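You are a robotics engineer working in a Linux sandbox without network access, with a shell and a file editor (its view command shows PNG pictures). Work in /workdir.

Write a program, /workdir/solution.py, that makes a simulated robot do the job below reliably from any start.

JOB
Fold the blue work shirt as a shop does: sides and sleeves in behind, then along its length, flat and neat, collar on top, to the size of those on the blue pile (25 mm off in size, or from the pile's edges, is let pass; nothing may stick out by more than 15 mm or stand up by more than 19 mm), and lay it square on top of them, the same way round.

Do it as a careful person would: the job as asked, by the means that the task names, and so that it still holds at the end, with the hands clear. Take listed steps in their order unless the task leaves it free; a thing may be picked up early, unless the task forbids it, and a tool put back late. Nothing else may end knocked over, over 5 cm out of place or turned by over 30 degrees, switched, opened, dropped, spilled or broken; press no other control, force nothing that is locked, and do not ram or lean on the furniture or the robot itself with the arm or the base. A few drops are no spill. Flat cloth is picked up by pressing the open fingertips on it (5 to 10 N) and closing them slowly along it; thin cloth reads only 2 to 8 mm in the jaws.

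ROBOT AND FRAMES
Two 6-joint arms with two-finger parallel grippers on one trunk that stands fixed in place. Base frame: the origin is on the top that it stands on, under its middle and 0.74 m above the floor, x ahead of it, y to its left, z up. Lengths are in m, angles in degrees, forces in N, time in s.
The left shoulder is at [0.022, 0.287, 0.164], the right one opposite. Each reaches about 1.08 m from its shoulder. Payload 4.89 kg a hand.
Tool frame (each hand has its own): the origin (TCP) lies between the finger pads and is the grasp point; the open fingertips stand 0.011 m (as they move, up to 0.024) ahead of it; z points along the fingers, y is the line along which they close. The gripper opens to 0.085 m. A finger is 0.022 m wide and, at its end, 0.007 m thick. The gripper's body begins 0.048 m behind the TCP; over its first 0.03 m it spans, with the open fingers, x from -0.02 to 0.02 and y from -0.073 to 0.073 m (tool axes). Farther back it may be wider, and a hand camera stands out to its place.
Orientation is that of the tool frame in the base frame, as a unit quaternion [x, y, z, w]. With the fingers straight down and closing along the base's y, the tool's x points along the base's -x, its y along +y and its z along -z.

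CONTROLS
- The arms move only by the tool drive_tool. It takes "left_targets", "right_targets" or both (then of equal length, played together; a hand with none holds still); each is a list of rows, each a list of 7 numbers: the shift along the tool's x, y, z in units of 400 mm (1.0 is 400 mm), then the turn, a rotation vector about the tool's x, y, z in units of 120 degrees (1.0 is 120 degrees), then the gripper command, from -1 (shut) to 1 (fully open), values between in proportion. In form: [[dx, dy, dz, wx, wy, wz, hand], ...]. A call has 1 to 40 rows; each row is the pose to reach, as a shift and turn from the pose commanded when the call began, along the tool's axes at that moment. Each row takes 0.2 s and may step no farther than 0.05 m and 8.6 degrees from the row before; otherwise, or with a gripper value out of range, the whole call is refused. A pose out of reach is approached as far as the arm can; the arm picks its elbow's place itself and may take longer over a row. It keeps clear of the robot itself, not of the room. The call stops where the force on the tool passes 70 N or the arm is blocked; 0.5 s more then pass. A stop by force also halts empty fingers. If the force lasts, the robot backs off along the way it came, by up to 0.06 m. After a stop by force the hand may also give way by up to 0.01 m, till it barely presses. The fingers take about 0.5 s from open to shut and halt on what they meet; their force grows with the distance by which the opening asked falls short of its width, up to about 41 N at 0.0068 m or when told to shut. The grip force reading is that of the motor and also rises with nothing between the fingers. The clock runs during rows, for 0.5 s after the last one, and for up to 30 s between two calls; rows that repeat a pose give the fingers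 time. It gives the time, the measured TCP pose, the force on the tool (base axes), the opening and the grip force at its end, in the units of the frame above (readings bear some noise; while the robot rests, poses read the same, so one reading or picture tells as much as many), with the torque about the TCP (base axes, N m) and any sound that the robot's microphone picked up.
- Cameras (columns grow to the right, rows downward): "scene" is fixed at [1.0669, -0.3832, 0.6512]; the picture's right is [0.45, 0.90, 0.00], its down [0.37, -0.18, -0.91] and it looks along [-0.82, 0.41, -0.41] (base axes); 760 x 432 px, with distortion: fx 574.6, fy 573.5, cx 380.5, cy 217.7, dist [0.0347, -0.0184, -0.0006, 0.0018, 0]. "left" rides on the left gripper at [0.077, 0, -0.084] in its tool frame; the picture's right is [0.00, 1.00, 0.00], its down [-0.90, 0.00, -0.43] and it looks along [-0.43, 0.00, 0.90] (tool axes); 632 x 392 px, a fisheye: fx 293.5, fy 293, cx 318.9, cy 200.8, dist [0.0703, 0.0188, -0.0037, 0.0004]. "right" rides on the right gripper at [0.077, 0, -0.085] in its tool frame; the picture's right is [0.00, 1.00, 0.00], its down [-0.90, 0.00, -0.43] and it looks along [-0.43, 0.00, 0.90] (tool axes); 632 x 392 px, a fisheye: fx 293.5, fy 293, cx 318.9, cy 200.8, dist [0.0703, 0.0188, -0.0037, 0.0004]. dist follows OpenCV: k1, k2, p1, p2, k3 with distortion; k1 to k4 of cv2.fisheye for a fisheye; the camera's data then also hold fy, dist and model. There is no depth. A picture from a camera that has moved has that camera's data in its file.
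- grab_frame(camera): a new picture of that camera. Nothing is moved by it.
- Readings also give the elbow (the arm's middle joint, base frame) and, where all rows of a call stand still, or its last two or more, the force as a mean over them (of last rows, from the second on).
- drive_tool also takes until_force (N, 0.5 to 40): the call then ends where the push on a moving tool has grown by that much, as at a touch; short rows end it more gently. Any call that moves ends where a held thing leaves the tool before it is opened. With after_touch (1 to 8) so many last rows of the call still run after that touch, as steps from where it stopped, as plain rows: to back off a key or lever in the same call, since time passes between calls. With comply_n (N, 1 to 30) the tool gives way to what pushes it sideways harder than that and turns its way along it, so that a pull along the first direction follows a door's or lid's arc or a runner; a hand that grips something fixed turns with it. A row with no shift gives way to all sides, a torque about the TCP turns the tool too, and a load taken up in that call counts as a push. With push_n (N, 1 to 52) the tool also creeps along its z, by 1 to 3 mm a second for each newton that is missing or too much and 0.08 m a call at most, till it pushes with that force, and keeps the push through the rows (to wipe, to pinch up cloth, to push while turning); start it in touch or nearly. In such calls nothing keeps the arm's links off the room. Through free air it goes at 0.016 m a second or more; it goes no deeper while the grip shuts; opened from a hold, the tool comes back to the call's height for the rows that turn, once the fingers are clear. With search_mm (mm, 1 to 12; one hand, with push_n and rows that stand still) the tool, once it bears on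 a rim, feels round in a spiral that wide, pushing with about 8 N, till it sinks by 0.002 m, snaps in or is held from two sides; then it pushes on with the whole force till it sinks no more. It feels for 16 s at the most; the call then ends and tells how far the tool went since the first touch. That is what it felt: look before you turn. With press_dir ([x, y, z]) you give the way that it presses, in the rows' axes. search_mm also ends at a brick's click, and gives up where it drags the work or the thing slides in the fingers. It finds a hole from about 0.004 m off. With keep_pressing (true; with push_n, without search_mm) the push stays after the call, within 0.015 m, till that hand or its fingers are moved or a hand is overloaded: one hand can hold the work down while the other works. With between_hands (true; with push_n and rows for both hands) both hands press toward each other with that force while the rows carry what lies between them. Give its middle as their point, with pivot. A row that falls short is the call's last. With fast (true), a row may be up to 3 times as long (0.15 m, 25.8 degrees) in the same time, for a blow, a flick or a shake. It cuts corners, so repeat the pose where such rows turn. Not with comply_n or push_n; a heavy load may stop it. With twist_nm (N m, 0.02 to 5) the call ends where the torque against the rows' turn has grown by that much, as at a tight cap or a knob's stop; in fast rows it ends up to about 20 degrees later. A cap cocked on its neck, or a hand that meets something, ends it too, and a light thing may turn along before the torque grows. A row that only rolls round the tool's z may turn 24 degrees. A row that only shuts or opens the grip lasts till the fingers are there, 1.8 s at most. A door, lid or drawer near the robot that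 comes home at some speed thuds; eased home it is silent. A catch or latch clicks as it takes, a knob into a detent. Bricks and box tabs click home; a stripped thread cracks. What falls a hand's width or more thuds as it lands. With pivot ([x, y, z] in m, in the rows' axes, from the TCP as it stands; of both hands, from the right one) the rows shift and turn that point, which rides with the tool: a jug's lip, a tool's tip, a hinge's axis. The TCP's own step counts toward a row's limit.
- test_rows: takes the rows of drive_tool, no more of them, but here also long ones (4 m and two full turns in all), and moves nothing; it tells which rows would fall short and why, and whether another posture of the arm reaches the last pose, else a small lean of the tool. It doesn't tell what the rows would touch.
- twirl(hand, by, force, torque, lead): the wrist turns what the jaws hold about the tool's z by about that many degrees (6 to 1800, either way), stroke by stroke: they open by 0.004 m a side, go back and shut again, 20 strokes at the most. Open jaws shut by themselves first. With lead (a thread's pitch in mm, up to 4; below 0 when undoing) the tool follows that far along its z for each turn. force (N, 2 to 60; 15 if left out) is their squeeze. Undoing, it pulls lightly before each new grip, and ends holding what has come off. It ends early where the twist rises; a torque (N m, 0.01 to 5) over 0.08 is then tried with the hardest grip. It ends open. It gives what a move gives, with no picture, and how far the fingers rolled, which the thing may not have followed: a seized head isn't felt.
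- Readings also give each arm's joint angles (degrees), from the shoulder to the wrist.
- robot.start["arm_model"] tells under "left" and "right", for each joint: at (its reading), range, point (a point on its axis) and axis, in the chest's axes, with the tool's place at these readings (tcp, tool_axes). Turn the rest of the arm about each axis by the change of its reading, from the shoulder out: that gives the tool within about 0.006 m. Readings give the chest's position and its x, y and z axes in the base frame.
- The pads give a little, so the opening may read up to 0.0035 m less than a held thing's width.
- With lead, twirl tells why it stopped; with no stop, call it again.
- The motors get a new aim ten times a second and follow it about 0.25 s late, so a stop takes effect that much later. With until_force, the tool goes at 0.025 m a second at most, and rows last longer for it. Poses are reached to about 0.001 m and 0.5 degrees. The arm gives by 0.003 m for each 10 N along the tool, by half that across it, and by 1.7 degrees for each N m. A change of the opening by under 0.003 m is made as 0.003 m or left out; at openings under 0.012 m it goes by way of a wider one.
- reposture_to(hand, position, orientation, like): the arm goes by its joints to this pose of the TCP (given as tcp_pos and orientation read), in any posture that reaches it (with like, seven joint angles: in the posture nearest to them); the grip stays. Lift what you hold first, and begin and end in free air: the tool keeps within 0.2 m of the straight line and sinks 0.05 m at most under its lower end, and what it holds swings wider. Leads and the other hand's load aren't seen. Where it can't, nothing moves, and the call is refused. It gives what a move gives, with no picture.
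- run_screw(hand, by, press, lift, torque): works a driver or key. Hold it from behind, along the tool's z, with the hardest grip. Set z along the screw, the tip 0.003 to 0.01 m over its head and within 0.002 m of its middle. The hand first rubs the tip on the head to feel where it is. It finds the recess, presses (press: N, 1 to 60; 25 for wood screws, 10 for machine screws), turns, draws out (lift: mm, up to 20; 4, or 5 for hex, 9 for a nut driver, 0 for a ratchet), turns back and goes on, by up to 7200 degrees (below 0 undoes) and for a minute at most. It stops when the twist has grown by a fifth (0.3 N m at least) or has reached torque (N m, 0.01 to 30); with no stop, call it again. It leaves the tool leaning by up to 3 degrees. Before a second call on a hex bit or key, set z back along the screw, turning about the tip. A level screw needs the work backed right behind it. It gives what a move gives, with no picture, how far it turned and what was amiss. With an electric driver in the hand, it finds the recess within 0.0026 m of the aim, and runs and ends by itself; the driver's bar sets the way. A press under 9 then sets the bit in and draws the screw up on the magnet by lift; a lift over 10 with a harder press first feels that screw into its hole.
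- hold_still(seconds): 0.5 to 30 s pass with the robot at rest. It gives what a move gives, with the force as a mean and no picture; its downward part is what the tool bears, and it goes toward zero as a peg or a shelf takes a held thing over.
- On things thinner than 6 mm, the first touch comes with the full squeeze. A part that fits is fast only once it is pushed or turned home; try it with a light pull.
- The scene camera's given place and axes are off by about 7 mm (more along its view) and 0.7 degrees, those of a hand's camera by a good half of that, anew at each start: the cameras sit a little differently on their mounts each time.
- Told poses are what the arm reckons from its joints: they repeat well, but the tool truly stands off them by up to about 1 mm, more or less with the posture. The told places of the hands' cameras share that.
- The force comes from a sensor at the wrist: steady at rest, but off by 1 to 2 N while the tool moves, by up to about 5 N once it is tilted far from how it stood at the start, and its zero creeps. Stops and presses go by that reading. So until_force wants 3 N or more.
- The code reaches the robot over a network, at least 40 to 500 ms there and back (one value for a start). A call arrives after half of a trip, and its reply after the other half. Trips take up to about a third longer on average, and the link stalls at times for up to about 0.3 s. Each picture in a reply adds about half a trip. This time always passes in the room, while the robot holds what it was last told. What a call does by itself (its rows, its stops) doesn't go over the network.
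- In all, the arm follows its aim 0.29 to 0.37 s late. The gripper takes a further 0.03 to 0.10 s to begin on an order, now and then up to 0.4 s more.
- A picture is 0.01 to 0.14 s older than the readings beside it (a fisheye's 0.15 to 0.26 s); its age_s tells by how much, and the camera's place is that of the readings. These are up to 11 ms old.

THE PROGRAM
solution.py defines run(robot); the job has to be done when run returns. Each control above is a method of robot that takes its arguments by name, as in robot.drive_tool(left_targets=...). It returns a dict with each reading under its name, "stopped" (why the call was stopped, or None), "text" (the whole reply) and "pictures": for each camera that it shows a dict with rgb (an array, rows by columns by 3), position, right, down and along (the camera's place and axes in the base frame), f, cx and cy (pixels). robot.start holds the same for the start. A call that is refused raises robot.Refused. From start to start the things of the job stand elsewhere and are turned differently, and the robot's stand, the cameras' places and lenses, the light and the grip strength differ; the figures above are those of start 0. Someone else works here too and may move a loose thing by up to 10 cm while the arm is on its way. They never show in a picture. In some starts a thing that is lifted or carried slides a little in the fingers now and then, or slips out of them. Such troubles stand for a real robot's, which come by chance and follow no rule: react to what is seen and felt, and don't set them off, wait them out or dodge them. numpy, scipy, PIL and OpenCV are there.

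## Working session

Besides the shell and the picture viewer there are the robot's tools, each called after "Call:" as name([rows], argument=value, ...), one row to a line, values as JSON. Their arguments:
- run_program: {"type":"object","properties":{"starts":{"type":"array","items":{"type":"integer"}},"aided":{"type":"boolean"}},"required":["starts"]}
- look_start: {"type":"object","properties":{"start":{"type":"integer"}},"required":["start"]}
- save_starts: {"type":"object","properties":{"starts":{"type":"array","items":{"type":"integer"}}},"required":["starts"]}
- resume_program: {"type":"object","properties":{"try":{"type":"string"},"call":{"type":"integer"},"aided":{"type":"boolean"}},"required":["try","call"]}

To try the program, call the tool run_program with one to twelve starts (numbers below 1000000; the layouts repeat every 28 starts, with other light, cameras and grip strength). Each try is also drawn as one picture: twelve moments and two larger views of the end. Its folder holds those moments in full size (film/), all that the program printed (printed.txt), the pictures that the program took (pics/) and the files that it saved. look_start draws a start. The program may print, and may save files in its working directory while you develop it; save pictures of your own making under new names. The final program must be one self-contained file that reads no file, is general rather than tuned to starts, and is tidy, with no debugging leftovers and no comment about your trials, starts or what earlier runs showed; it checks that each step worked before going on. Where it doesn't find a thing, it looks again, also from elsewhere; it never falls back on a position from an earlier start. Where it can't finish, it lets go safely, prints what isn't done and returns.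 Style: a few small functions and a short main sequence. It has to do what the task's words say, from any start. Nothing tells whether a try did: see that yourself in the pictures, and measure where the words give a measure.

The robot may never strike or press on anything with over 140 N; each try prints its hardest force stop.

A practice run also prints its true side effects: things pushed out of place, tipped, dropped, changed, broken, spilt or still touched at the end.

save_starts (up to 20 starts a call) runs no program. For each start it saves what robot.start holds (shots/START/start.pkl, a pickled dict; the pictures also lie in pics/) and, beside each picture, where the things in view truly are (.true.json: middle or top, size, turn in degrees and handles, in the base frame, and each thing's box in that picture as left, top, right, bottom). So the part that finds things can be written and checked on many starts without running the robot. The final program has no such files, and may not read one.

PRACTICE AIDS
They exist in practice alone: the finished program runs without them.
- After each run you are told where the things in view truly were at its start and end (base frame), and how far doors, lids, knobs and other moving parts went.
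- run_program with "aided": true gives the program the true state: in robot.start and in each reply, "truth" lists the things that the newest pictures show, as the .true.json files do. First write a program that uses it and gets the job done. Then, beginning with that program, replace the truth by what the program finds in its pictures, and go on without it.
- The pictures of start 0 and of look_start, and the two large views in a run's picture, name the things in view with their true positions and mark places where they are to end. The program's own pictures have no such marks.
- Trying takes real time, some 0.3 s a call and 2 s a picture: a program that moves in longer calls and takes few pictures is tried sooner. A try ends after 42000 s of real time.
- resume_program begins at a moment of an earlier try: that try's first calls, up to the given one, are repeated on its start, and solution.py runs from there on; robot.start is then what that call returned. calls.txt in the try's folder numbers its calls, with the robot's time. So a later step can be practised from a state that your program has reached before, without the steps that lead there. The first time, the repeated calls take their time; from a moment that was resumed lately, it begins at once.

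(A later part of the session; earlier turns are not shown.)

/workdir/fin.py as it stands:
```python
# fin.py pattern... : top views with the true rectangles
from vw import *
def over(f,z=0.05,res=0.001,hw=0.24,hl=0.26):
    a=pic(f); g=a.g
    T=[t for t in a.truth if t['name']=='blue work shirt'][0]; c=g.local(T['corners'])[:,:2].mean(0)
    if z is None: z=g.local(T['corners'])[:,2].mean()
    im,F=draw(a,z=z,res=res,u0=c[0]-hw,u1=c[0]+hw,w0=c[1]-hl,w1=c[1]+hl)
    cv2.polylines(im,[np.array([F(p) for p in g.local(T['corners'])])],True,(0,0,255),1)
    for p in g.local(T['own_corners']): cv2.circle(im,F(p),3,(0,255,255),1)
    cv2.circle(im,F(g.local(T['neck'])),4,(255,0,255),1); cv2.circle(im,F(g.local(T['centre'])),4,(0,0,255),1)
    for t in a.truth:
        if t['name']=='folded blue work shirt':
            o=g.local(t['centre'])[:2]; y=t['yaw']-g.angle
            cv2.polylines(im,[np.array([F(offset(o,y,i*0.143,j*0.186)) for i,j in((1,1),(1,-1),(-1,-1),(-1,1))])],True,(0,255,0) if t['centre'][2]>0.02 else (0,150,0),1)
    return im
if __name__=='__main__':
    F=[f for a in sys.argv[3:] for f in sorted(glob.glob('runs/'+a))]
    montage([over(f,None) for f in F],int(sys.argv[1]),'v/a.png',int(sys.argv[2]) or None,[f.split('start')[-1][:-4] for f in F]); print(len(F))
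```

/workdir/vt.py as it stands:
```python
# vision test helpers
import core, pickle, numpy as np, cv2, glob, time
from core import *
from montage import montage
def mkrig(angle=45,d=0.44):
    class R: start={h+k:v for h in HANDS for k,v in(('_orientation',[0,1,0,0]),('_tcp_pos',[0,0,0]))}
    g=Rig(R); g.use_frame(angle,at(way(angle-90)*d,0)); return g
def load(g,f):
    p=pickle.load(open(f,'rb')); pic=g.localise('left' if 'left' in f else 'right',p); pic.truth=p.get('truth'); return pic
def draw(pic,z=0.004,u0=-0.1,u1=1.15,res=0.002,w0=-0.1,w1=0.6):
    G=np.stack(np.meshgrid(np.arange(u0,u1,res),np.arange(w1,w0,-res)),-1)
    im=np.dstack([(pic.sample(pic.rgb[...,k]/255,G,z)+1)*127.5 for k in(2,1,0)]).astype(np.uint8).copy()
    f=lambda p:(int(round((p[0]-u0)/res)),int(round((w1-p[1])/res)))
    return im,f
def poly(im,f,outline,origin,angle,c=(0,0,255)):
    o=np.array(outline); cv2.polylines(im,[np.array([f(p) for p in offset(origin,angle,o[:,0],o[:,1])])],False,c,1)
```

```bash
cd /workdir && sed -n 312,448p core.py; cat dev.py; cat pk2.py; cat sm.py
```

```text
        return None
    ray = rays[shirt & (height < height[shirt].min() + 0.012)].mean(0)
    return ray / np.linalg.norm(ray)


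def meeting(*lines):
    """The point nearest to some lines, each given by a point and a unit direction."""
    across = [np.eye(3) - np.outer(direction, direction) for _, direction in lines]
    return np.linalg.solve(sum(across), sum(m @ point for m, (point, _) in zip(across, lines)))


def find_shoulder(picture, pile):
    """The shoulder seam of the sleeve that lies open toward the edge, and the shirt's direction."""
    fit, origin, angle = match(top_view(picture, pile=pile), SLEEVE, range(-80, -24, 3))
    return (offset(origin, angle, 0.568, -0.195), angle) if fit > 0.63 else None


def find_flat(picture, pile):
    """Two places along the outer side of the spread shirt, and whether it can be folded between them.

    It can if the print lies up and the hem's corner open; else the places are those to turn it over by.
    """
    view = top_view(picture, pile=pile)
    neck_fit, *neck = match(view, NECK, range(-21, 22, 3))
    hem_fit, *hem = match(view, HEM_CORNER, range(-21, 22, 3))
    if neck_fit < 0.5:
        return None
    ends = offset(*hem, 0.022, -0.13), offset(*neck, 0.585, -HALF)
    chest = offset(*neck, *np.meshgrid(np.arange(0.38, 0.49, CELL), np.arange(-0.09, 0.03, CELL)))
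    print_up = (picture.sample(picture.table, chest, 0.004) > 0).mean() > 0.03
    if print_up and hem_fit > 0.7 and abs(np.linalg.norm(ends[1] - ends[0]) - 0.585) < 0.04:
        return ends, True
    points = GRID[largest(view > 0) & (GRID[..., 1] > 0.01)]
    outward = points @ way(neck[1] - 135)
    corner = points[outward > outward.max() - 0.008].mean(0)
    ends = offset(corner, neck[1], 0.022, 0.025), offset(*neck, 0.57, -0.19)
    return (ends, False) if 0.45 < np.linalg.norm(ends[1] - ends[0]) < 0.65 else None


def find_folded(picture, pile, collar, z=0.012):
    """The shirt with its sides folded in, its collar toward about the direction given."""
    points = GRID[largest(top_view(picture, z, pile) > 0)]
    if len(points) * CELL ** 2 < 0.05:
        return None
    for refine in (True, True, False):
        along, across = points @ way(collar), points @ way(collar + 90)
        stations = np.arange(along.min() + 0.04, along.max() - 0.08, 0.01)
        sides = np.array([np.percentile(across[abs(along - station) < 0.005], [0, 100]) for station in stations])
        collar += refine * bearing((1, np.polyfit(stations, sides.mean(1), 1)[0]))
    right, left = np.median(sides, 0)
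    near = np.median([along[abs(across - line) < 0.005].min() for line in np.linspace(right + 0.03, left - 0.03, 9)])
    neck = np.percentile(across[along > along.max() - 0.022], [0, 100]).mean()
    ragged = max(across.max() - left, right - across.min(), near - along.min(), abs(neck - (right + left) / 2) / 2)
    centre = offset(0, collar, (near + along.max()) / 2, (right + left) / 2)
    return Slab(centre, collar, left - right, along.max() - near, ragged)


def find_overhang(picture, pile):
    """How far cloth stands out beyond the pile's edges."""
    view = top_view(picture, 0.05) * (np.linalg.norm(GRID - pile.centre, axis=2) < 0.35)
    points = GRID[largest(view > 0)] - pile.centre
    if len(points) * CELL ** 2 < 0.05:
        return None
    return max(abs(points @ way(pile.collar)).max() - pile.length / 2,
               abs(points @ way(pile.collar + 90)).max() - pile.width / 2)


def seek(rig, what, find, u=0.5, w=0.3):
    """Look down on the table with the left hand, from other places too, till find(picture) answers."""
    for du, dw in ((0, 0), (-0.08, -0.08), (0.08, 0.05)):
        rig.move(rest=1, left=[((u + du, w + dw, 0.54), fingers(-90, -3), OPEN)])
        found = find(rig.look("left"))
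        if found is not None:
            return found
    raise Trouble(f"{what} was not found")


# Handling cloth

def pinch(rig, places, opening, base=0.0):
    """Press the open fingertips on the cloth and shut them. places: hand -> (point, turn)."""
    rig.move(step=[0.049, 0.049, 0.04, 0.012], **{
        hand: [(at(point, base + 0.14), turn, opening)] + [(at(point, base + z),) for z in (0.08, 0.02, 0.005)]
        for hand, (point, turn) in places.items()})
    paths = {}
    for hand in places:
        tips, turn, _ = rig.pose[hand]
        tcp = tips - to_tips(turn, opening)
        paths[hand] = [(tcp + to_tips(turn, part * opening), turn, part * opening) for part in CLOSE]
    rig.play(paths, push_n=7)
    if not all(rig.holds(hand) for hand in places):
        raise Trouble("a pinch came up empty")


def rest_pose(hand):
    return ((0.5, 0.3, 0.54), fingers(-90, -3), OPEN) if hand == "left" else ((0.05, 0.08, 0.35), fingers(0), OPEN)


def aside(hand):
    return ((0.8, 0.25, 0.45), fingers(-70), OPEN) if hand == "left" else ((0.0, 0.02, 0.35), fingers(0), OPEN)


def release(rig, hands=HANDS):
    """Open a little, draw the fingers back off the cloth and go out of the way."""
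    ways = {}
    for hand in hands:
        tips, turn, _ = rig.pose[hand]
        back = tips - 0.06 * turn.apply([0, 0, 1])
        eased = tips + 0.005 * way3(rig.tips(OTHER[hand]) - tips)
        ways[hand] = [(eased,), (eased + (0, 0, 0.004), None, 0.03), (back,), (back + (0, 0, 0.13),), rest_pose(hand)]
    rig.move(step=[0.049, 0.008, 0.025, 0.049, 0.049], **ways)


def carry(rig, u, span, path, step=0.04, twist=0, taper=1.0):
    """Carry the line that both hands hold, along u, through (w, z, lean of the fingers inward)."""
    rig.move(step=step, rest=1,
             right=[((u, taper * w, z), fingers(twist, lean, 90)) for w, z, lean in path],
             left=[((u + span, w, z), fingers(0, min(lean, 30), 90)) for w, z, lean in path])
    if not all(rig.holds(hand) for hand in HANDS):
        raise Trouble("the shirt slipped out")


def hang(rig, u, span, height):
    """Lift what both hands hold till it hangs taut in front of the edge."""
    rig.move(**{hand: [(rig.tips(hand) + (0, 0, 0.1),)] for hand in HANDS})
    carry(rig, u, span, [(0.08, 0.38, 0), (-0.04, height, 0)], 0.049)


# The steps

def survey(rig):
    """Find the table's front edge and take its frame."""
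    for x in (0.45, 0.35, 0.55):
        rig.move(left=[((x, 0.3, 0.58), fingers(0, -15), OPEN)], right=[((x, -0.18, 0.58), fingers(0, -15), OPEN)])
        edge = find_edge([rig.look(hand) for hand in HANDS])
        if edge:
            rig.use_frame(*edge)


# ---- development wrapper
import os, sys, time, pickle, inspect, traceback
T0 = time.time()
def log(*a):
    with open('log.txt', 'a') as f: print(*a, file=f)
def chain():
    return 'packet' if any(f.function == 'packet' for f in inspect.stack(0)) else '>'.join(f.function for f in inspect.stack(0)[::-1] if f.frame.f_globals is globals() and f.function not in
                    ('run', 'move', 'play', 'chain', 'call', 'look', 'fold', 'save', 'find_flat', 'spied', '<lambda>', '<listcomp>', '<dictcomp>'))
class Spy:
    def __init__(s, robot):
        s.r, s.start, s.Refused, s.n, s.k, s.last = robot, robot.start, robot.Refused, 0, 0, robot.start
    def save(s, r, cam, where):
        d = dict(r['pictures'][cam]); d['truth'] = r.get('truth'); d['frame'] = (RIG[0].angle, RIG[0].origin); d['where'] = where
        d['read'] = {k: v for k, v in s.last.items() if k not in ('pictures', 'arm_model', 'truth')}
        d['rgb'] = cv2.imencode('.png', np.asarray(d['rgb']))[1]
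        pickle.dump(d, open(f"{s.n:03d}_{where.split('>')[0]}_{cam}.pkl", 'wb'))
        for t in r.get('truth') or []:
            if t['name'] == 'blue work shirt':
                log('      truth', np.round(RIG[0].local(t['own_corners'] + [t['neck']]), 3).tolist(), 'top', t['top_z'], *(['corners', np.round(RIG[0].local(t['corners']), 3).tolist()] if where == 'packet' else []))
    def __getattr__(s, name):
        def call(**kw):
            r = getattr(s.r, name)(**kw); s.n += 1; where = chain(); g = RIG[0]
            if name == 'grab_frame':
                log(s.n, 'look', kw['camera'], where, 'left_tcp_pos' in r); s.save(r, kw['camera'], where); return r
            s.last = r
            log(s.n, where, 't', r['time_s'], 'wall %.0f' % (time.time() - T0), *[
                f"| {h[0]} {np.round(g.local(r[h + '_tcp_pos']), 3).tolist()} w{r[h + '_gripper_width']} F{np.round(g.into.apply(r[h + '_wrist_force']), 1).tolist()}"
                for h in HANDS], r['stopped'] or '', *[l for l in r['text'].split('\n') if any(k in l for k in ('reach', 'short', 'sound', 'heard'))])
            if any(where.endswith(k) for k in SCENE):
                q = s.r.grab_frame(camera='scene'); s.n += 1; s.save(q, 'scene', where)
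            return r
        return call
RIG = []
_init = Rig.__init__
def _new_init(self, robot):
    RIG[:] = [self]; _init(self, robot)
Rig.__init__ = _new_init
def _spy(f):
    def spied(*a, **k):
        out = f(*a, **k)
        with np.printoptions(precision=3, suppress=True, threshold=12): log('   ', f.__name__, out)
        return out
    return spied
for _n in [n for n in list(globals()) if n.startswith('find_') or n in ('take_tip', 'hang', 'feel_top') or n.startswith('judge')]:
    globals()[_n] = _spy(globals()[_n])
_fop, _pat, _ff = lay_on_pile, pat_flat, find_flat
def shot(rig, note):
    log('  --', note); q = rig.robot.r.grab_frame(camera='scene'); rig.robot.n += 1; rig.robot.save(q, 'scene', 'packet')
def packet(rig, pile, top):
    rig.move(rest=1, left=[(at(pile.centre + (0, -0.03), 0.42), fingers(-90, -15), OPEN)]); rig.look('left')
    u = min(pile.centre[0] - 0.3, 0.2)
    rig.move(rest=1, right=[((u, pile.centre[1], 0.2), fingers(0, 60), OPEN), ((u, pile.centre[1], 0.095),)]); rig.look('right')
    rig.move(right=[(rig.tips('right') + (-0.03, 0, 0.08),), rest_pose('right')])
def pat_flat(rig, pile, top):
    shot(rig, 'before pats'); _pat(rig, pile, top)
    try: packet(rig, pile, top)
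    except Trouble as e: log('hook', e)
def find_flat(picture, pile):
    global FORCE_FLIP, HEM_CORNER
    keep = HEM_CORNER
    if FORCE_FLIP: FORCE_FLIP -= 1; HEM_CORNER = [(0, 0), (0.1, 0), (0, 0.0001)]
    out = _ff(picture, pile); HEM_CORNER = keep
    return out
FORCE_FLIP = FAIL_FLAT = STOP_STRIP = 0
_tf, _fl = take_fold_line, fold_length
def take_fold_line(rig, pile):
    global FAIL_FLAT
    if FAIL_FLAT: FAIL_FLAT -= 1; raise Trouble('forced')
    return _tf(rig, pile)
def fold_length(*a):
    if STOP_STRIP: raise KeyError('stop')
    return _fl(*a)
_run = run
SCENE = PATS = ()
SIDEVIEW = True
def run(robot):
    start = int(os.getcwd().split('start')[-1])
    globals().update(COMMON); globals().update(LANES.get(start, {})); log('lane', start, COMMON, LANES.get(start))
    spy = Spy(robot)
    try:
        _run(spy)
    except Exception:
        log(traceback.format_exc())
    log('end')
from fin import *
F=[]
for r in sys.argv[1:]:
  for d in sorted(glob.glob(f'runs/{r}')):
    G=lambda p:sorted(glob.glob(f'{d}/*{p}.pkl'))
    A=G('folded_left')
    if G('packet_left'): F+=[A[-2],A[-1],G('packet_left')[-1],G('slide_pile_left')[-1],G('packet_right')[-1]]
ims=[over(f,None,0.0013,0.21,0.23) if 'left' in f else cv2.resize(image(f)[60:300,120:510][::-1,::-1],(430,400)) for f in F]
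montage([cv2.resize(i,(323,354) if 'left' in f else (480,354)) for i,f in zip(ims,F)],5,'v/b.png',None,[f.split('start')[-1][:-4] for f in F])
# sm.py run_prefix : short summary of logs
import sys,glob,re
for d in sorted(glob.glob('runs/'+sys.argv[1]+'*')):
    try: L=open(d+'/log.txt').read().split('\n')
    except: continue
    o=[];top=''
    for l in L:
        l=l.replace('np.float64','').replace('array','')
        m=re.search(r'truth.* top ([\d.]+)',l)
        if m: top=m[1]
        n=lambda k=3:' '.join('%.*f'%(k,float(x)) for x in re.findall(r'-?\d+\.\d*(?:e-?\d+)?',l))
        if l.startswith('    take_tip'): o.append('tip '+n(2))
        elif 'find_shoulder' in l: o.append('sh '+('None' if 'None' in l else n(2)))
        elif 'find_flat' in l: o.append('flat '+('None' if 'None' in l else 'True' if 'True' in l else 'False'))
        elif 'find_folded' in l: o.append('\n   F '+n()+' top '+top)
        elif 'find_overhang' in l: o.append('over '+n()+' top '+top)
        elif '>pinch t' in l and re.search(r'w0\.0[01]',l) and ('length' in l or 'lay_on' in l): o.append('jaw '+' '.join(re.findall(r'w(0\.0[01]\d*)',l)))
        elif 'packet False' in l and 'left' in l: o.append('(pre-pat top %s)'%top)
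        elif 'stopped' in l and 'as was asked' not in l: o.append('STOP '+l[:50]+l[l.index('stopped'):][:80])
        elif 'Error' in l or l.startswith('hook'): o.append(l)
    w=[x for l in L for x in re.findall(r'wall (\d+)',l)]
    print(d[5:],'wall',w[-1] if w else '',' | '.join(o))
```

View /workdir/v/b.png

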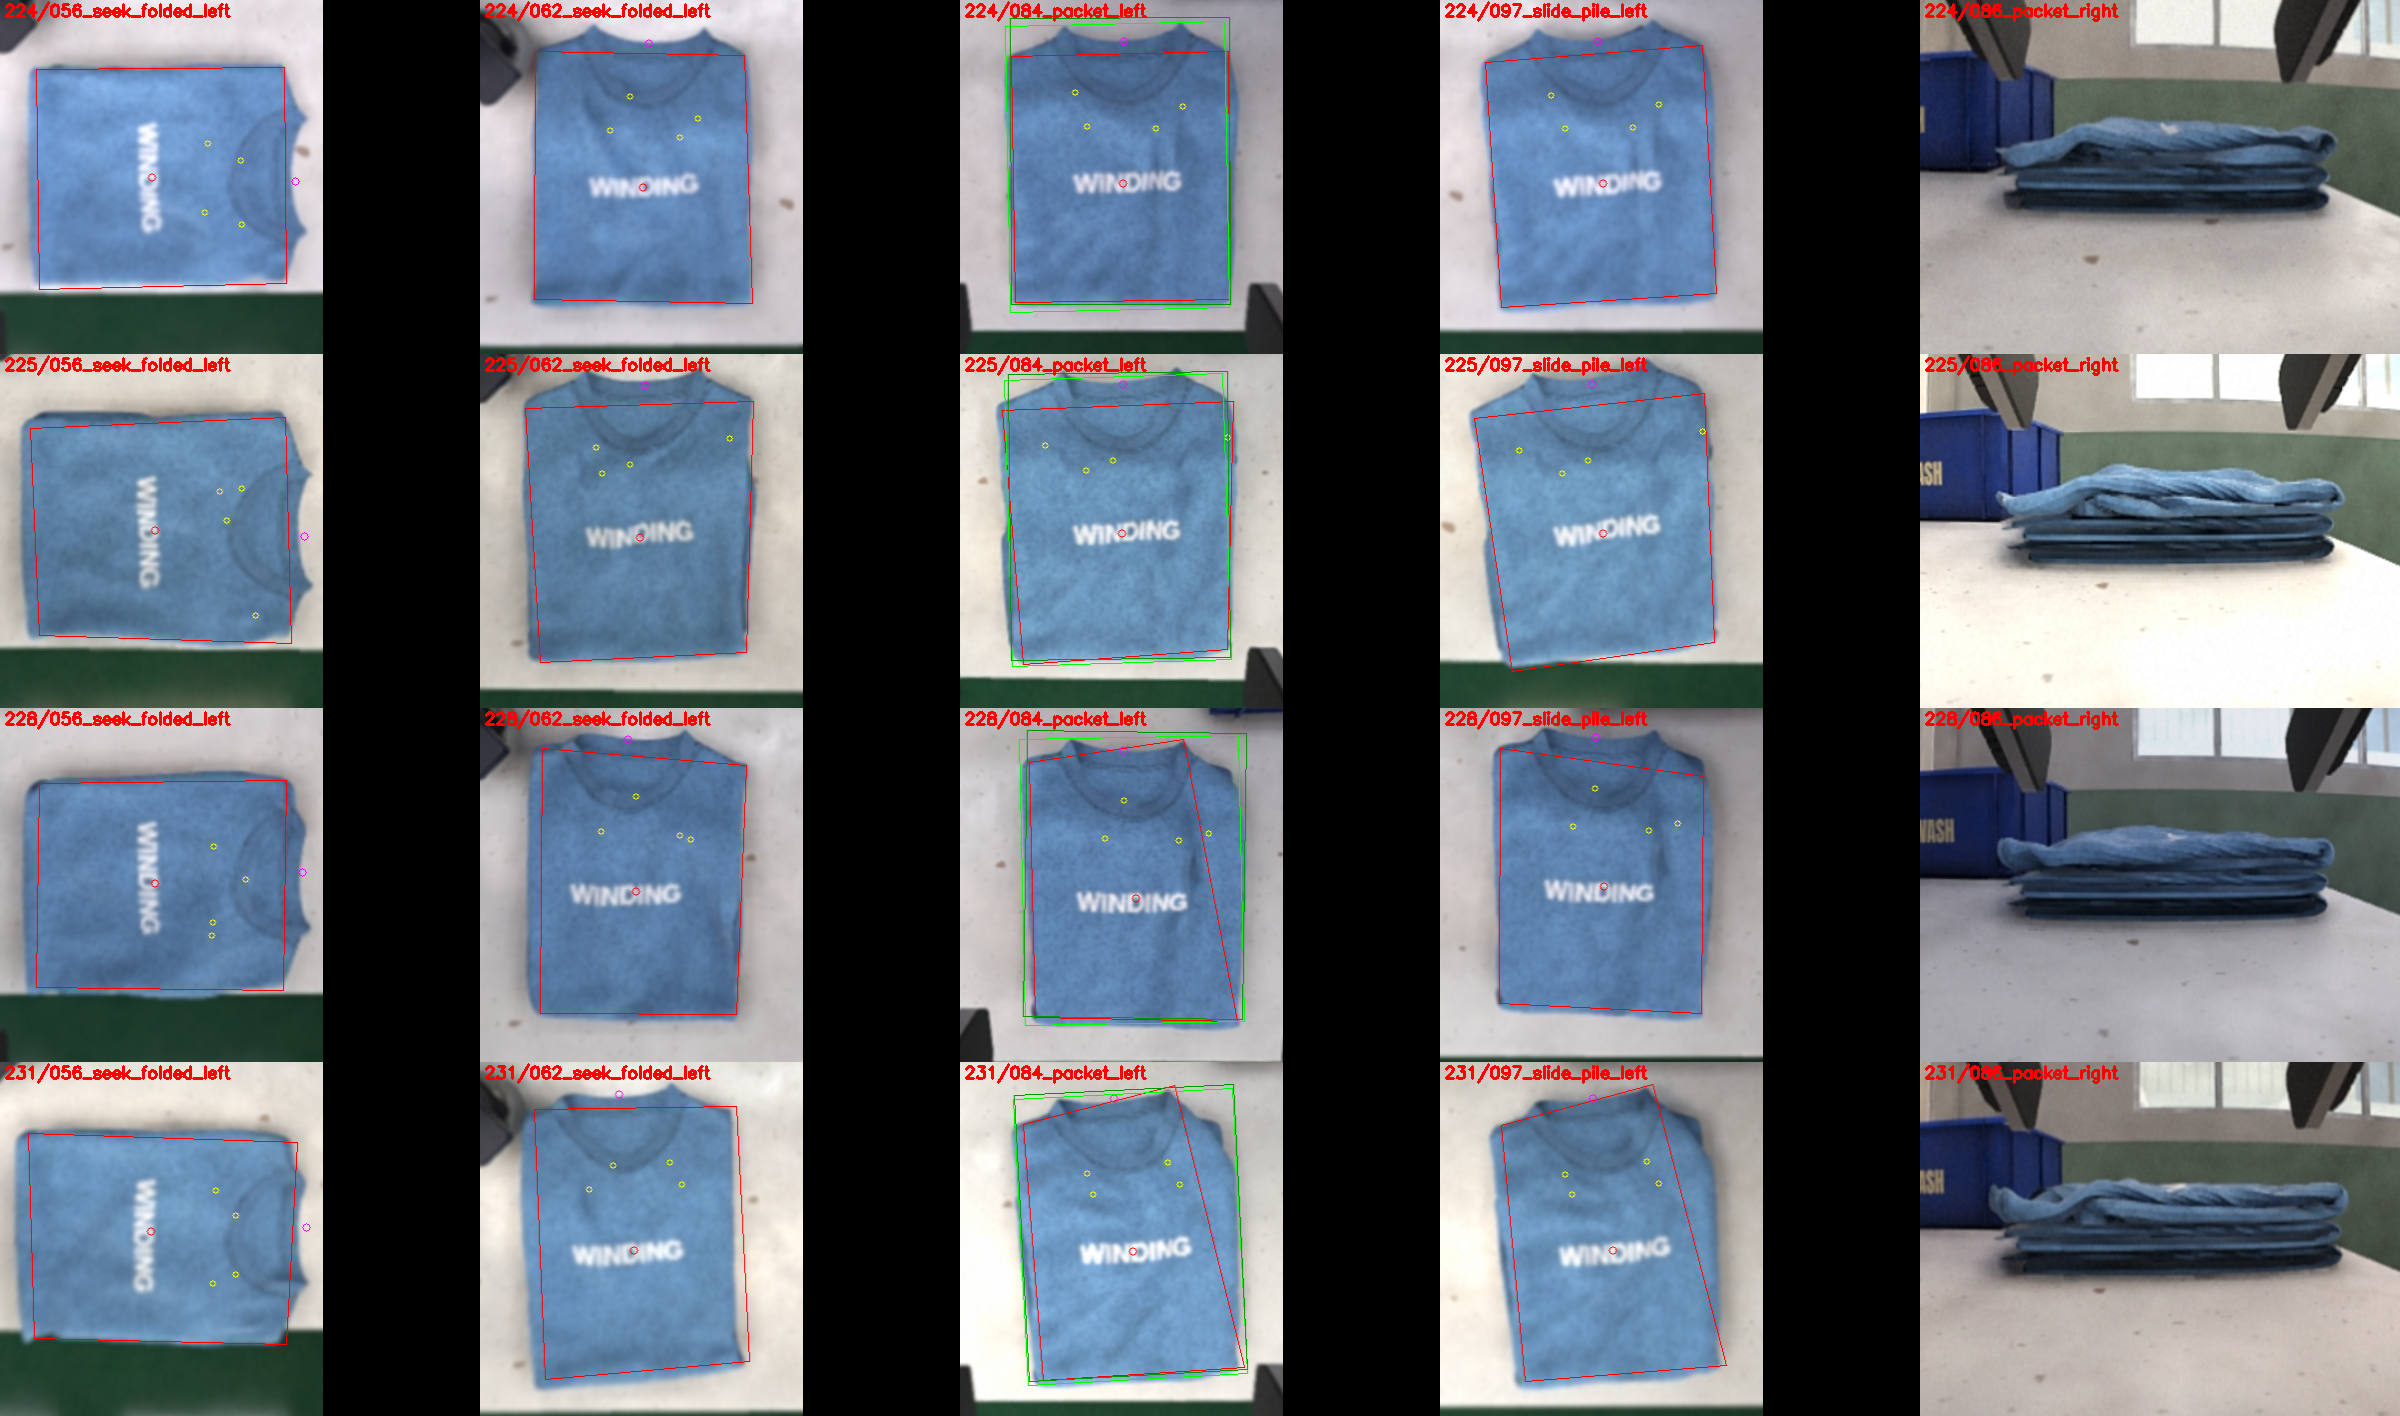

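```bash
cd /workdir && cat vw.py | head -40; grep -n -E "truth|take_tip |find_shoulder|find_heap" runs/022_start233/log.txt | cut -c1-200 | head -90
```

```text
# vw.py cols width pattern... : montage of saved pictures; hand-camera pictures from above are rectified
from vt import *
import sys,os
def get(f):
    p=pickle.load(open(f,'rb'))
    if p['rgb'].ndim<3: p['rgb']=cv2.imdecode(p['rgb'],1)
    return p
def pic(f,g=None):
    p=get(f); h='left' if 'left' in f else 'right'
    if g is None: g=mkrig()
    if h not in g.white:
        g.localise(h,get(sorted(glob.glob(os.path.dirname(f)+f'/*_{h}.pkl'))[0]))
    g.use_frame(*p['frame']); q=g.localise(h,p); q.truth=p['truth']; q.read=p['read']; q.g=g; return q
def image(f,res=0.002,**k):
    p=get(f)
    if 'scene' in f or p['along'][2]>-0.85: return p['rgb'][...,::-1].copy()
    return draw(pic(f),res=res,**k)[0]
if __name__=='__main__':
    F=[f for a in sys.argv[3:] for f in sorted(glob.glob('runs/'+a))]
    k=eval('dict(%s)'%os.environ.get('K',''))
    montage([image(f,**k) for f in F],int(sys.argv[1]),'v/a.png',int(sys.argv[2]) or None,[f.split('start')[-1][:-4] for f in F]); print(len(F))
4:      truth [[0.426, 0.04, 0.055], [0.516, 0.045, 0.002], [0.449, 0.032, 0.001], [0.454, 0.174, 0.001], [0.442, 0.088, 0.004]] top 0.133
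6:      truth [[0.426, 0.04, 0.055], [0.516, 0.045, 0.002], [0.449, 0.032, 0.001], [0.454, 0.174, 0.001], [0.442, 0.088, 0.004]] top 0.133
11:      truth [[0.329, 0.18, 0.055], [0.396, 0.12, 0.002], [0.339, 0.158, 0.001], [0.444, 0.255, 0.001], [0.374, 0.203, 0.004]] top 0.133
15:      truth [[0.329, 0.18, 0.055], [0.396, 0.12, 0.002], [0.339, 0.158, 0.001], [0.444, 0.255, 0.001], [0.374, 0.203, 0.004]] top 0.133
23:      truth [[0.329, 0.18, 0.055], [0.396, 0.12, 0.002], [0.339, 0.158, 0.001], [0.444, 0.255, 0.001], [0.374, 0.203, 0.004]] top 0.133
27:      truth [[0.329, 0.18, 0.055], [0.396, 0.12, 0.002], [0.339, 0.158, 0.001], [0.444, 0.255, 0.001], [0.374, 0.203, 0.004]] top 0.133
28:    find_heap (array([0.343, 0.184]), True)
33:21 look left spread>take_diagonal>take_tip False
34:      truth [[0.365, 0.237, 0.906], [0.443, 0.233, 0.702], [0.395, 0.197, 0.423], [0.294, 0.26, 0.544], [0.432, 0.258, 0.492]] top 1.037
36:22 spread>take_diagonal>take_tip t 47.8 wall 278 | l [0.433, 0.321, 0.438] w0.0851 F[2.4, 2.0, 0.3] | r [0.307, 0.217, 0.998] w0.0046 F[-1.3, -0.9, 1.9] 
37:23 look left spread>take_diagonal>take_tip False
38:      truth [[0.364, 0.237, 0.905], [0.441, 0.229, 0.701], [0.39, 0.189, 0.423], [0.296, 0.262, 0.544], [0.433, 0.246, 0.491]] top 1.036
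40:24 spread>take_diagonal>take_tip t 51.8 wall 369 | l [0.366, 0.197, 0.443] w0.0035 F[2.2, 2.8, 0.8] | r [0.307, 0.217, 0.998] w0.0046 F[-1.3, -1.0, 2.0] 
41:    take_tip 0.5699128568988289
43:26 look right spread>take_diagonal>take_tip False
44:      truth [[0.279, 0.157, 0.306], [0.362, 0.234, 0.53], [0.333, 0.215, 0.99], [0.353, 0.278, 0.599], [0.309, 0.264, 0.982]] top 1.024
46:27 spread>take_diagonal>take_tip t 62.4 wall 647 | l [0.335, 0.243, 0.998] w0.0028 F[1.2, 1.8, -0.6] | r [0.192, 0.115, 0.321] w0.0851 F[0.1, -1.1, 0.2] 
47:28 look right spread>take_diagonal>take_tip False
48:      truth [[0.286, 0.167, 0.305], [0.367, 0.238, 0.531], [0.333, 0.215, 0.991], [0.358, 0.281, 0.6], [0.31, 0.264, 0.983]] top 1.025
50:29 spread>take_diagonal>take_tip t 66.2 wall 739 | l [0.336, 0.243, 0.998] w0.0028 F[0.9, 1.8, -0.6] | r [0.289, 0.172, 0.325] w0.0024 F[-1.0, 0.0, 0.2] 
51:    take_tip 0.6882493638858467
56:      truth [[0.132, 0.35, 0.094], [0.47, 0.196, 0.002], [0.889, 0.342, 0.067], [0.578, 0.218, 0.001], [0.799, 0.327, 0.068]] top 0.12
57:    find_shoulder None
60:      truth [[0.132, 0.35, 0.094], [0.47, 0.196, 0.002], [0.889, 0.342, 0.067], [0.578, 0.218, 0.001], [0.799, 0.327, 0.068]] top 0.12
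61:    find_shoulder None
64:      truth [[0.132, 0.35, 0.094], [0.47, 0.196, 0.002], [0.89, 0.341, 0.067], [0.578, 0.218, 0.001], [0.799, 0.326, 0.068]] top 0.12
65:    find_shoulder None
69:      truth [[0.131, 0.346, 0.005], [0.47, 0.196, 0.002], [0.89, 0.341, 0.067], [0.578, 0.218, 0.001], [0.799, 0.326, 0.067]] top 0.082
70:    find_heap (array([0.408, 0.359]), False)
76:46 look right spread>take_diagonal>take_tip False
77:      truth [[0.263, 0.252, 0.753], [0.31, 0.11, 0.68], [0.38, 0.161, 0.521], [0.328, 0.134, 0.669], [0.403, 0.203, 0.619]] top 1.028
79:47 spread>take_diagonal>take_tip t 111.0 wall 1535 | l [0.335, 0.245, 0.995] w0.0035 F[0.9, 1.7, -1.2] | r [0.245, 0.116, 0.549] w0.0851 F[-0.6, -0.6, -0.5] 
80:48 look right spread>take_diagonal>take_tip False
81:      truth [[0.263, 0.252, 0.753], [0.311, 0.109, 0.68], [0.382, 0.162, 0.521], [0.329, 0.134, 0.669], [0.403, 0.203, 0.618]] top 1.028
83:49 spread>take_diagonal>take_tip t 114.4 wall 1590 | l [0.335, 0.245, 0.995] w0.0035 F[1.0, 2.0, -1.2] | r [0.382, 0.166, 0.54] w0.014 F[-1.1, -0.4, -0.1] 
84:    take_tip 0.47814702422477323
86:51 look left spread>take_diagonal>take_tip False
87:      truth [[0.379, 0.198, 0.259], [0.273, 0.147, 0.499], [0.323, 0.22, 0.995], [0.309, 0.197, 0.345], [0.291, 0.295, 0.688]] top 1.026
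89:52 spread>take_diagonal>take_tip t 124.8 wall 1759 | l [0.432, 0.323, 0.266] w0.0851 F[2.8, 2.3, 0.6] | r [0.308, 0.218, 0.997] w0.0032 F[-1.1, -0.3, 1.4] 
90:53 look left spread>take_diagonal>take_tip False
91:      truth [[0.378, 0.196, 0.259], [0.266, 0.157, 0.499], [0.323, 0.22, 0.995], [0.308, 0.204, 0.345], [0.305, 0.299, 0.688]] top 1.026
93:54 spread>take_diagonal>take_tip t 128.8 wall 1824 | l [0.371, 0.2, 0.28] w0.0028 F[2.1, 2.4, 0.4] | r [0.308, 0.218, 0.997] w0.0032 F[-1.0, -0.6, 1.4] 
94:    take_tip 0.7329617288212583
96:56 look right spread>take_diagonal>take_tip False
97:      truth [[0.331, 0.215, 0.987], [0.3, 0.304, 0.636], [0.265, 0.18, 0.261], [0.316, 0.286, 0.485], [0.308, 0.251, 0.337]] top 1.03
99:57 spread>take_diagonal>take_tip t 139.8 wall 2000 | l [0.334, 0.244, 0.998] w0.0028 F[1.3, 1.3, -1.2] | r [0.187, 0.114, 0.277] w0.0851 F[-0.4, -0.7, -0.6] 
100:58 look right spread>take_diagonal>take_tip False
101:      truth [[0.33, 0.214, 0.987], [0.308, 0.302, 0.634], [0.26, 0.171, 0.262], [0.32, 0.281, 0.484], [0.307, 0.24, 0.337]] top 1.03
103:59 spread>take_diagonal>take_tip t 143.0 wall 2046 | l [0.335, 0.244, 0.998] w0.0028 F[1.3, 1.3, -1.0] | r [0.282, 0.164, 0.286] w0.0024 F[-1.6, -0.1, -0.8] 
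104:    take_tip 0.7276540518425412
109:      truth [[0.923, 0.327, 0.05], [0.598, 0.174, 0.006], [0.125, 0.35, 0.097], [0.649, 0.009, 0.001], [0.301, 0.157, 0.002]] top 0.137
110:    find_shoulder None
113:      truth [[0.923, 0.327, 0.05], [0.598, 0.174, 0.006], [0.125, 0.35, 0.097], [0.649, 0.009, 0.001], [0.301, 0.157, 0.002]] top 0.137
114:    find_shoulder None
117:      truth [[0.923, 0.327, 0.05], [0.598, 0.174, 0.006], [0.125, 0.35, 0.097], [0.649, 0.009, 0.001], [0.301, 0.157, 0.002]] top 0.137
118:    find_shoulder None
122:      truth [[0.923, 0.327, 0.049], [0.598, 0.174, 0.006], [0.142, 0.296, 0.005], [0.649, 0.009, 0.001], [0.301, 0.157, 0.002]] top 0.065
123:    find_heap (array([0.204, 0.335]), False)
129:76 look right spread>take_diagonal>take_tip False
130:      truth [[0.311, 0.229, 0.264], [0.421, 0.189, 0.507], [0.293, 0.216, 1.013], [0.294, 0.159, 0.472], [0.27, 0.223, 0.848]] top 1.038
132:77 spread>take_diagonal>take_tip t 192.2 wall 2686 | l [0.338, 0.243, 0.994] w0.0049 F[1.2, 1.8, -1.1] | r [0.212, 0.121, 0.289] w0.0851 F[-0.7, -0.6, 0.0] 
133:78 look right spread>take_diagonal>take_tip False
134:      truth [[0.316, 0.228, 0.263], [0.421, 0.181, 0.507], [0.294, 0.217, 1.013], [0.291, 0.161, 0.472], [0.268, 0.223, 0.849]] top 1.037
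136:79 spread>take_diagonal>take_tip t 196.3 wall 2752 | l [0.338, 0.243, 0.994] w0.0049 F[1.1, 1.4, -1.3] | r [0.318, 0.235, 0.288] w0.0032 F[-0.6, -0.4, -0.2] 
137:    take_tip 0.7245699307648649
142:      truth [[0.134, 0.349, 0.081], [0.494, 0.229, 0.002], [0.903, 0.303, 0.071], [0.503, 0.084, 0.001], [0.805, 0.253, 0.019]] top 0.097
143:    find_shoulder (array([0.638, 0.163]), -38)
155:      truth [[0.086, 0.448, 0.016], [0.13, 0.026, 0.002], [0.659, -0.014, -0.101], [0.628, 0.31, 0.006], [0.758, 0.26, 0.002]] top 0.037
159:      truth [[0.086, 0.448, 0.016], [0.13, 0.026, 0.002], [0.659, -0.014, -0.101], [0.628, 0.31, 0.006], [0.758, 0.26, 0.002]] top 0.037
160:    find_heap (array([0.168, 0.377]), False)
166:101 look left spread>take_diagonal>take_tip False
167:      truth [[0.31, 0.249, 0.901], [0.301, 0.23, 0.647], [0.268, 0.255, 0.341], [0.407, 0.231, 0.518], [0.383, 0.215, 0.363]] top 1.018
169:102 spread>take_diagonal>take_tip t 268.8 wall 3372 | l [0.433, 0.32, 0.344] w0.0851 F[2.3, 2.4, 1.0] | r [0.308, 0.224, 0.996] w0.0024 F[-1.1, -1.8, 1.8] 
170:103 look left spread>take_diagonal>take_tip False
171:      truth [[0.311, 0.249, 0.901], [0.304, 0.231, 0.647], [0.274, 0.26, 0.341], [0.409, 0.225, 0.518], [0.385, 0.209, 0.363]] top 1.018
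173:104 spread>take_diagonal>take_tip t 272.3 wall 3413 | l [0.273, 0.198, 0.352] w0.0329 F[2.3, 3.0, 1.4] | r [0.308, 0.224, 0.996] w0.0024 F[-0.6, -1.7, 1.7] 
174:105 spread>take_diagonal>take_tip t 275.9 wall 3452 | l [0.601, 0.219, 0.351] w0.0847 F[0.6, 3.0, 0.5] | r [0.308, 0.224, 0.996] w0.0024 F[-1.1, -2.0, 2.4] 
175:106 look left spread>take_diagonal>take_tip False
176:      truth [[0.311, 0.249, 0.9], [0.301, 0.231, 0.646], [0.272, 0.247, 0.339], [0.412, 0.23, 0.517], [0.373, 0.211, 0.36]] top 1.018
178:107 spread>take_diagonal>take_tip t 278.9 wall 3481 | l [0.432, 0.321, 0.359] w0.0847 F[2.2, 2.6, 0.9] | r [0.308, 0.225, 0.996] w0.0024 F[-1.1, -2.0, 2.4] 
179:108 look left spread>take_diagonal>take_tip False
180:      truth [[0.311, 0.248, 0.9], [0.299, 0.231, 0.646], [0.271, 0.245, 0.339], [0.41, 0.233, 0.517], [0.372, 0.213, 0.36]] top 1.018
182:109 spread>take_diagonal>take_tip t 283.3 wall 3532 | l [0.229, 0.194, 0.368] w0.0032 F[2.4, 2.8, 0.3] | r [0.308, 0.224, 0.996] w0.0024 F[-1.1, -1.6, 2.1] 
183:    take_tip 0.6548494414409544
185:111 look right spread>take_diagonal>take_tip False
186:      truth [[0.265, 0.214, 0.321], [0.331, 0.245, 0.556], [0.329, 0.238, 0.97], [0.337, 0.148, 0.409], [0.364, 0.244, 0.711]] top 1.031
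188:112 spread>take_diagonal>take_tip t 294.1 wall 3678 | l [0.333, 0.242, 0.998] w0.0024 F[1.1, 1.6, -0.9] | r [0.188, 0.113, 0.339] w0.0851 F[-0.4, -0.7, -0.4] 
189:113 look right spread>take_diagonal>take_tip False
190:      truth [[0.26, 0.218, 0.321], [0.332, 0.241, 0.556], [0.329, 0.238, 0.97], [0.327, 0.145, 0.409], [0.365, 0.237, 0.71]] top 1.031
192:114 spread>take_diagonal>take_tip t 298.2 wall 3730 | l [0.333, 0.242, 0.998] w0.0024 F[1.1, 1.9, -0.9] | r [0.271, 0.224, 0.343] w0.0028 F[-0.7, -1.1, 0.4] 
```

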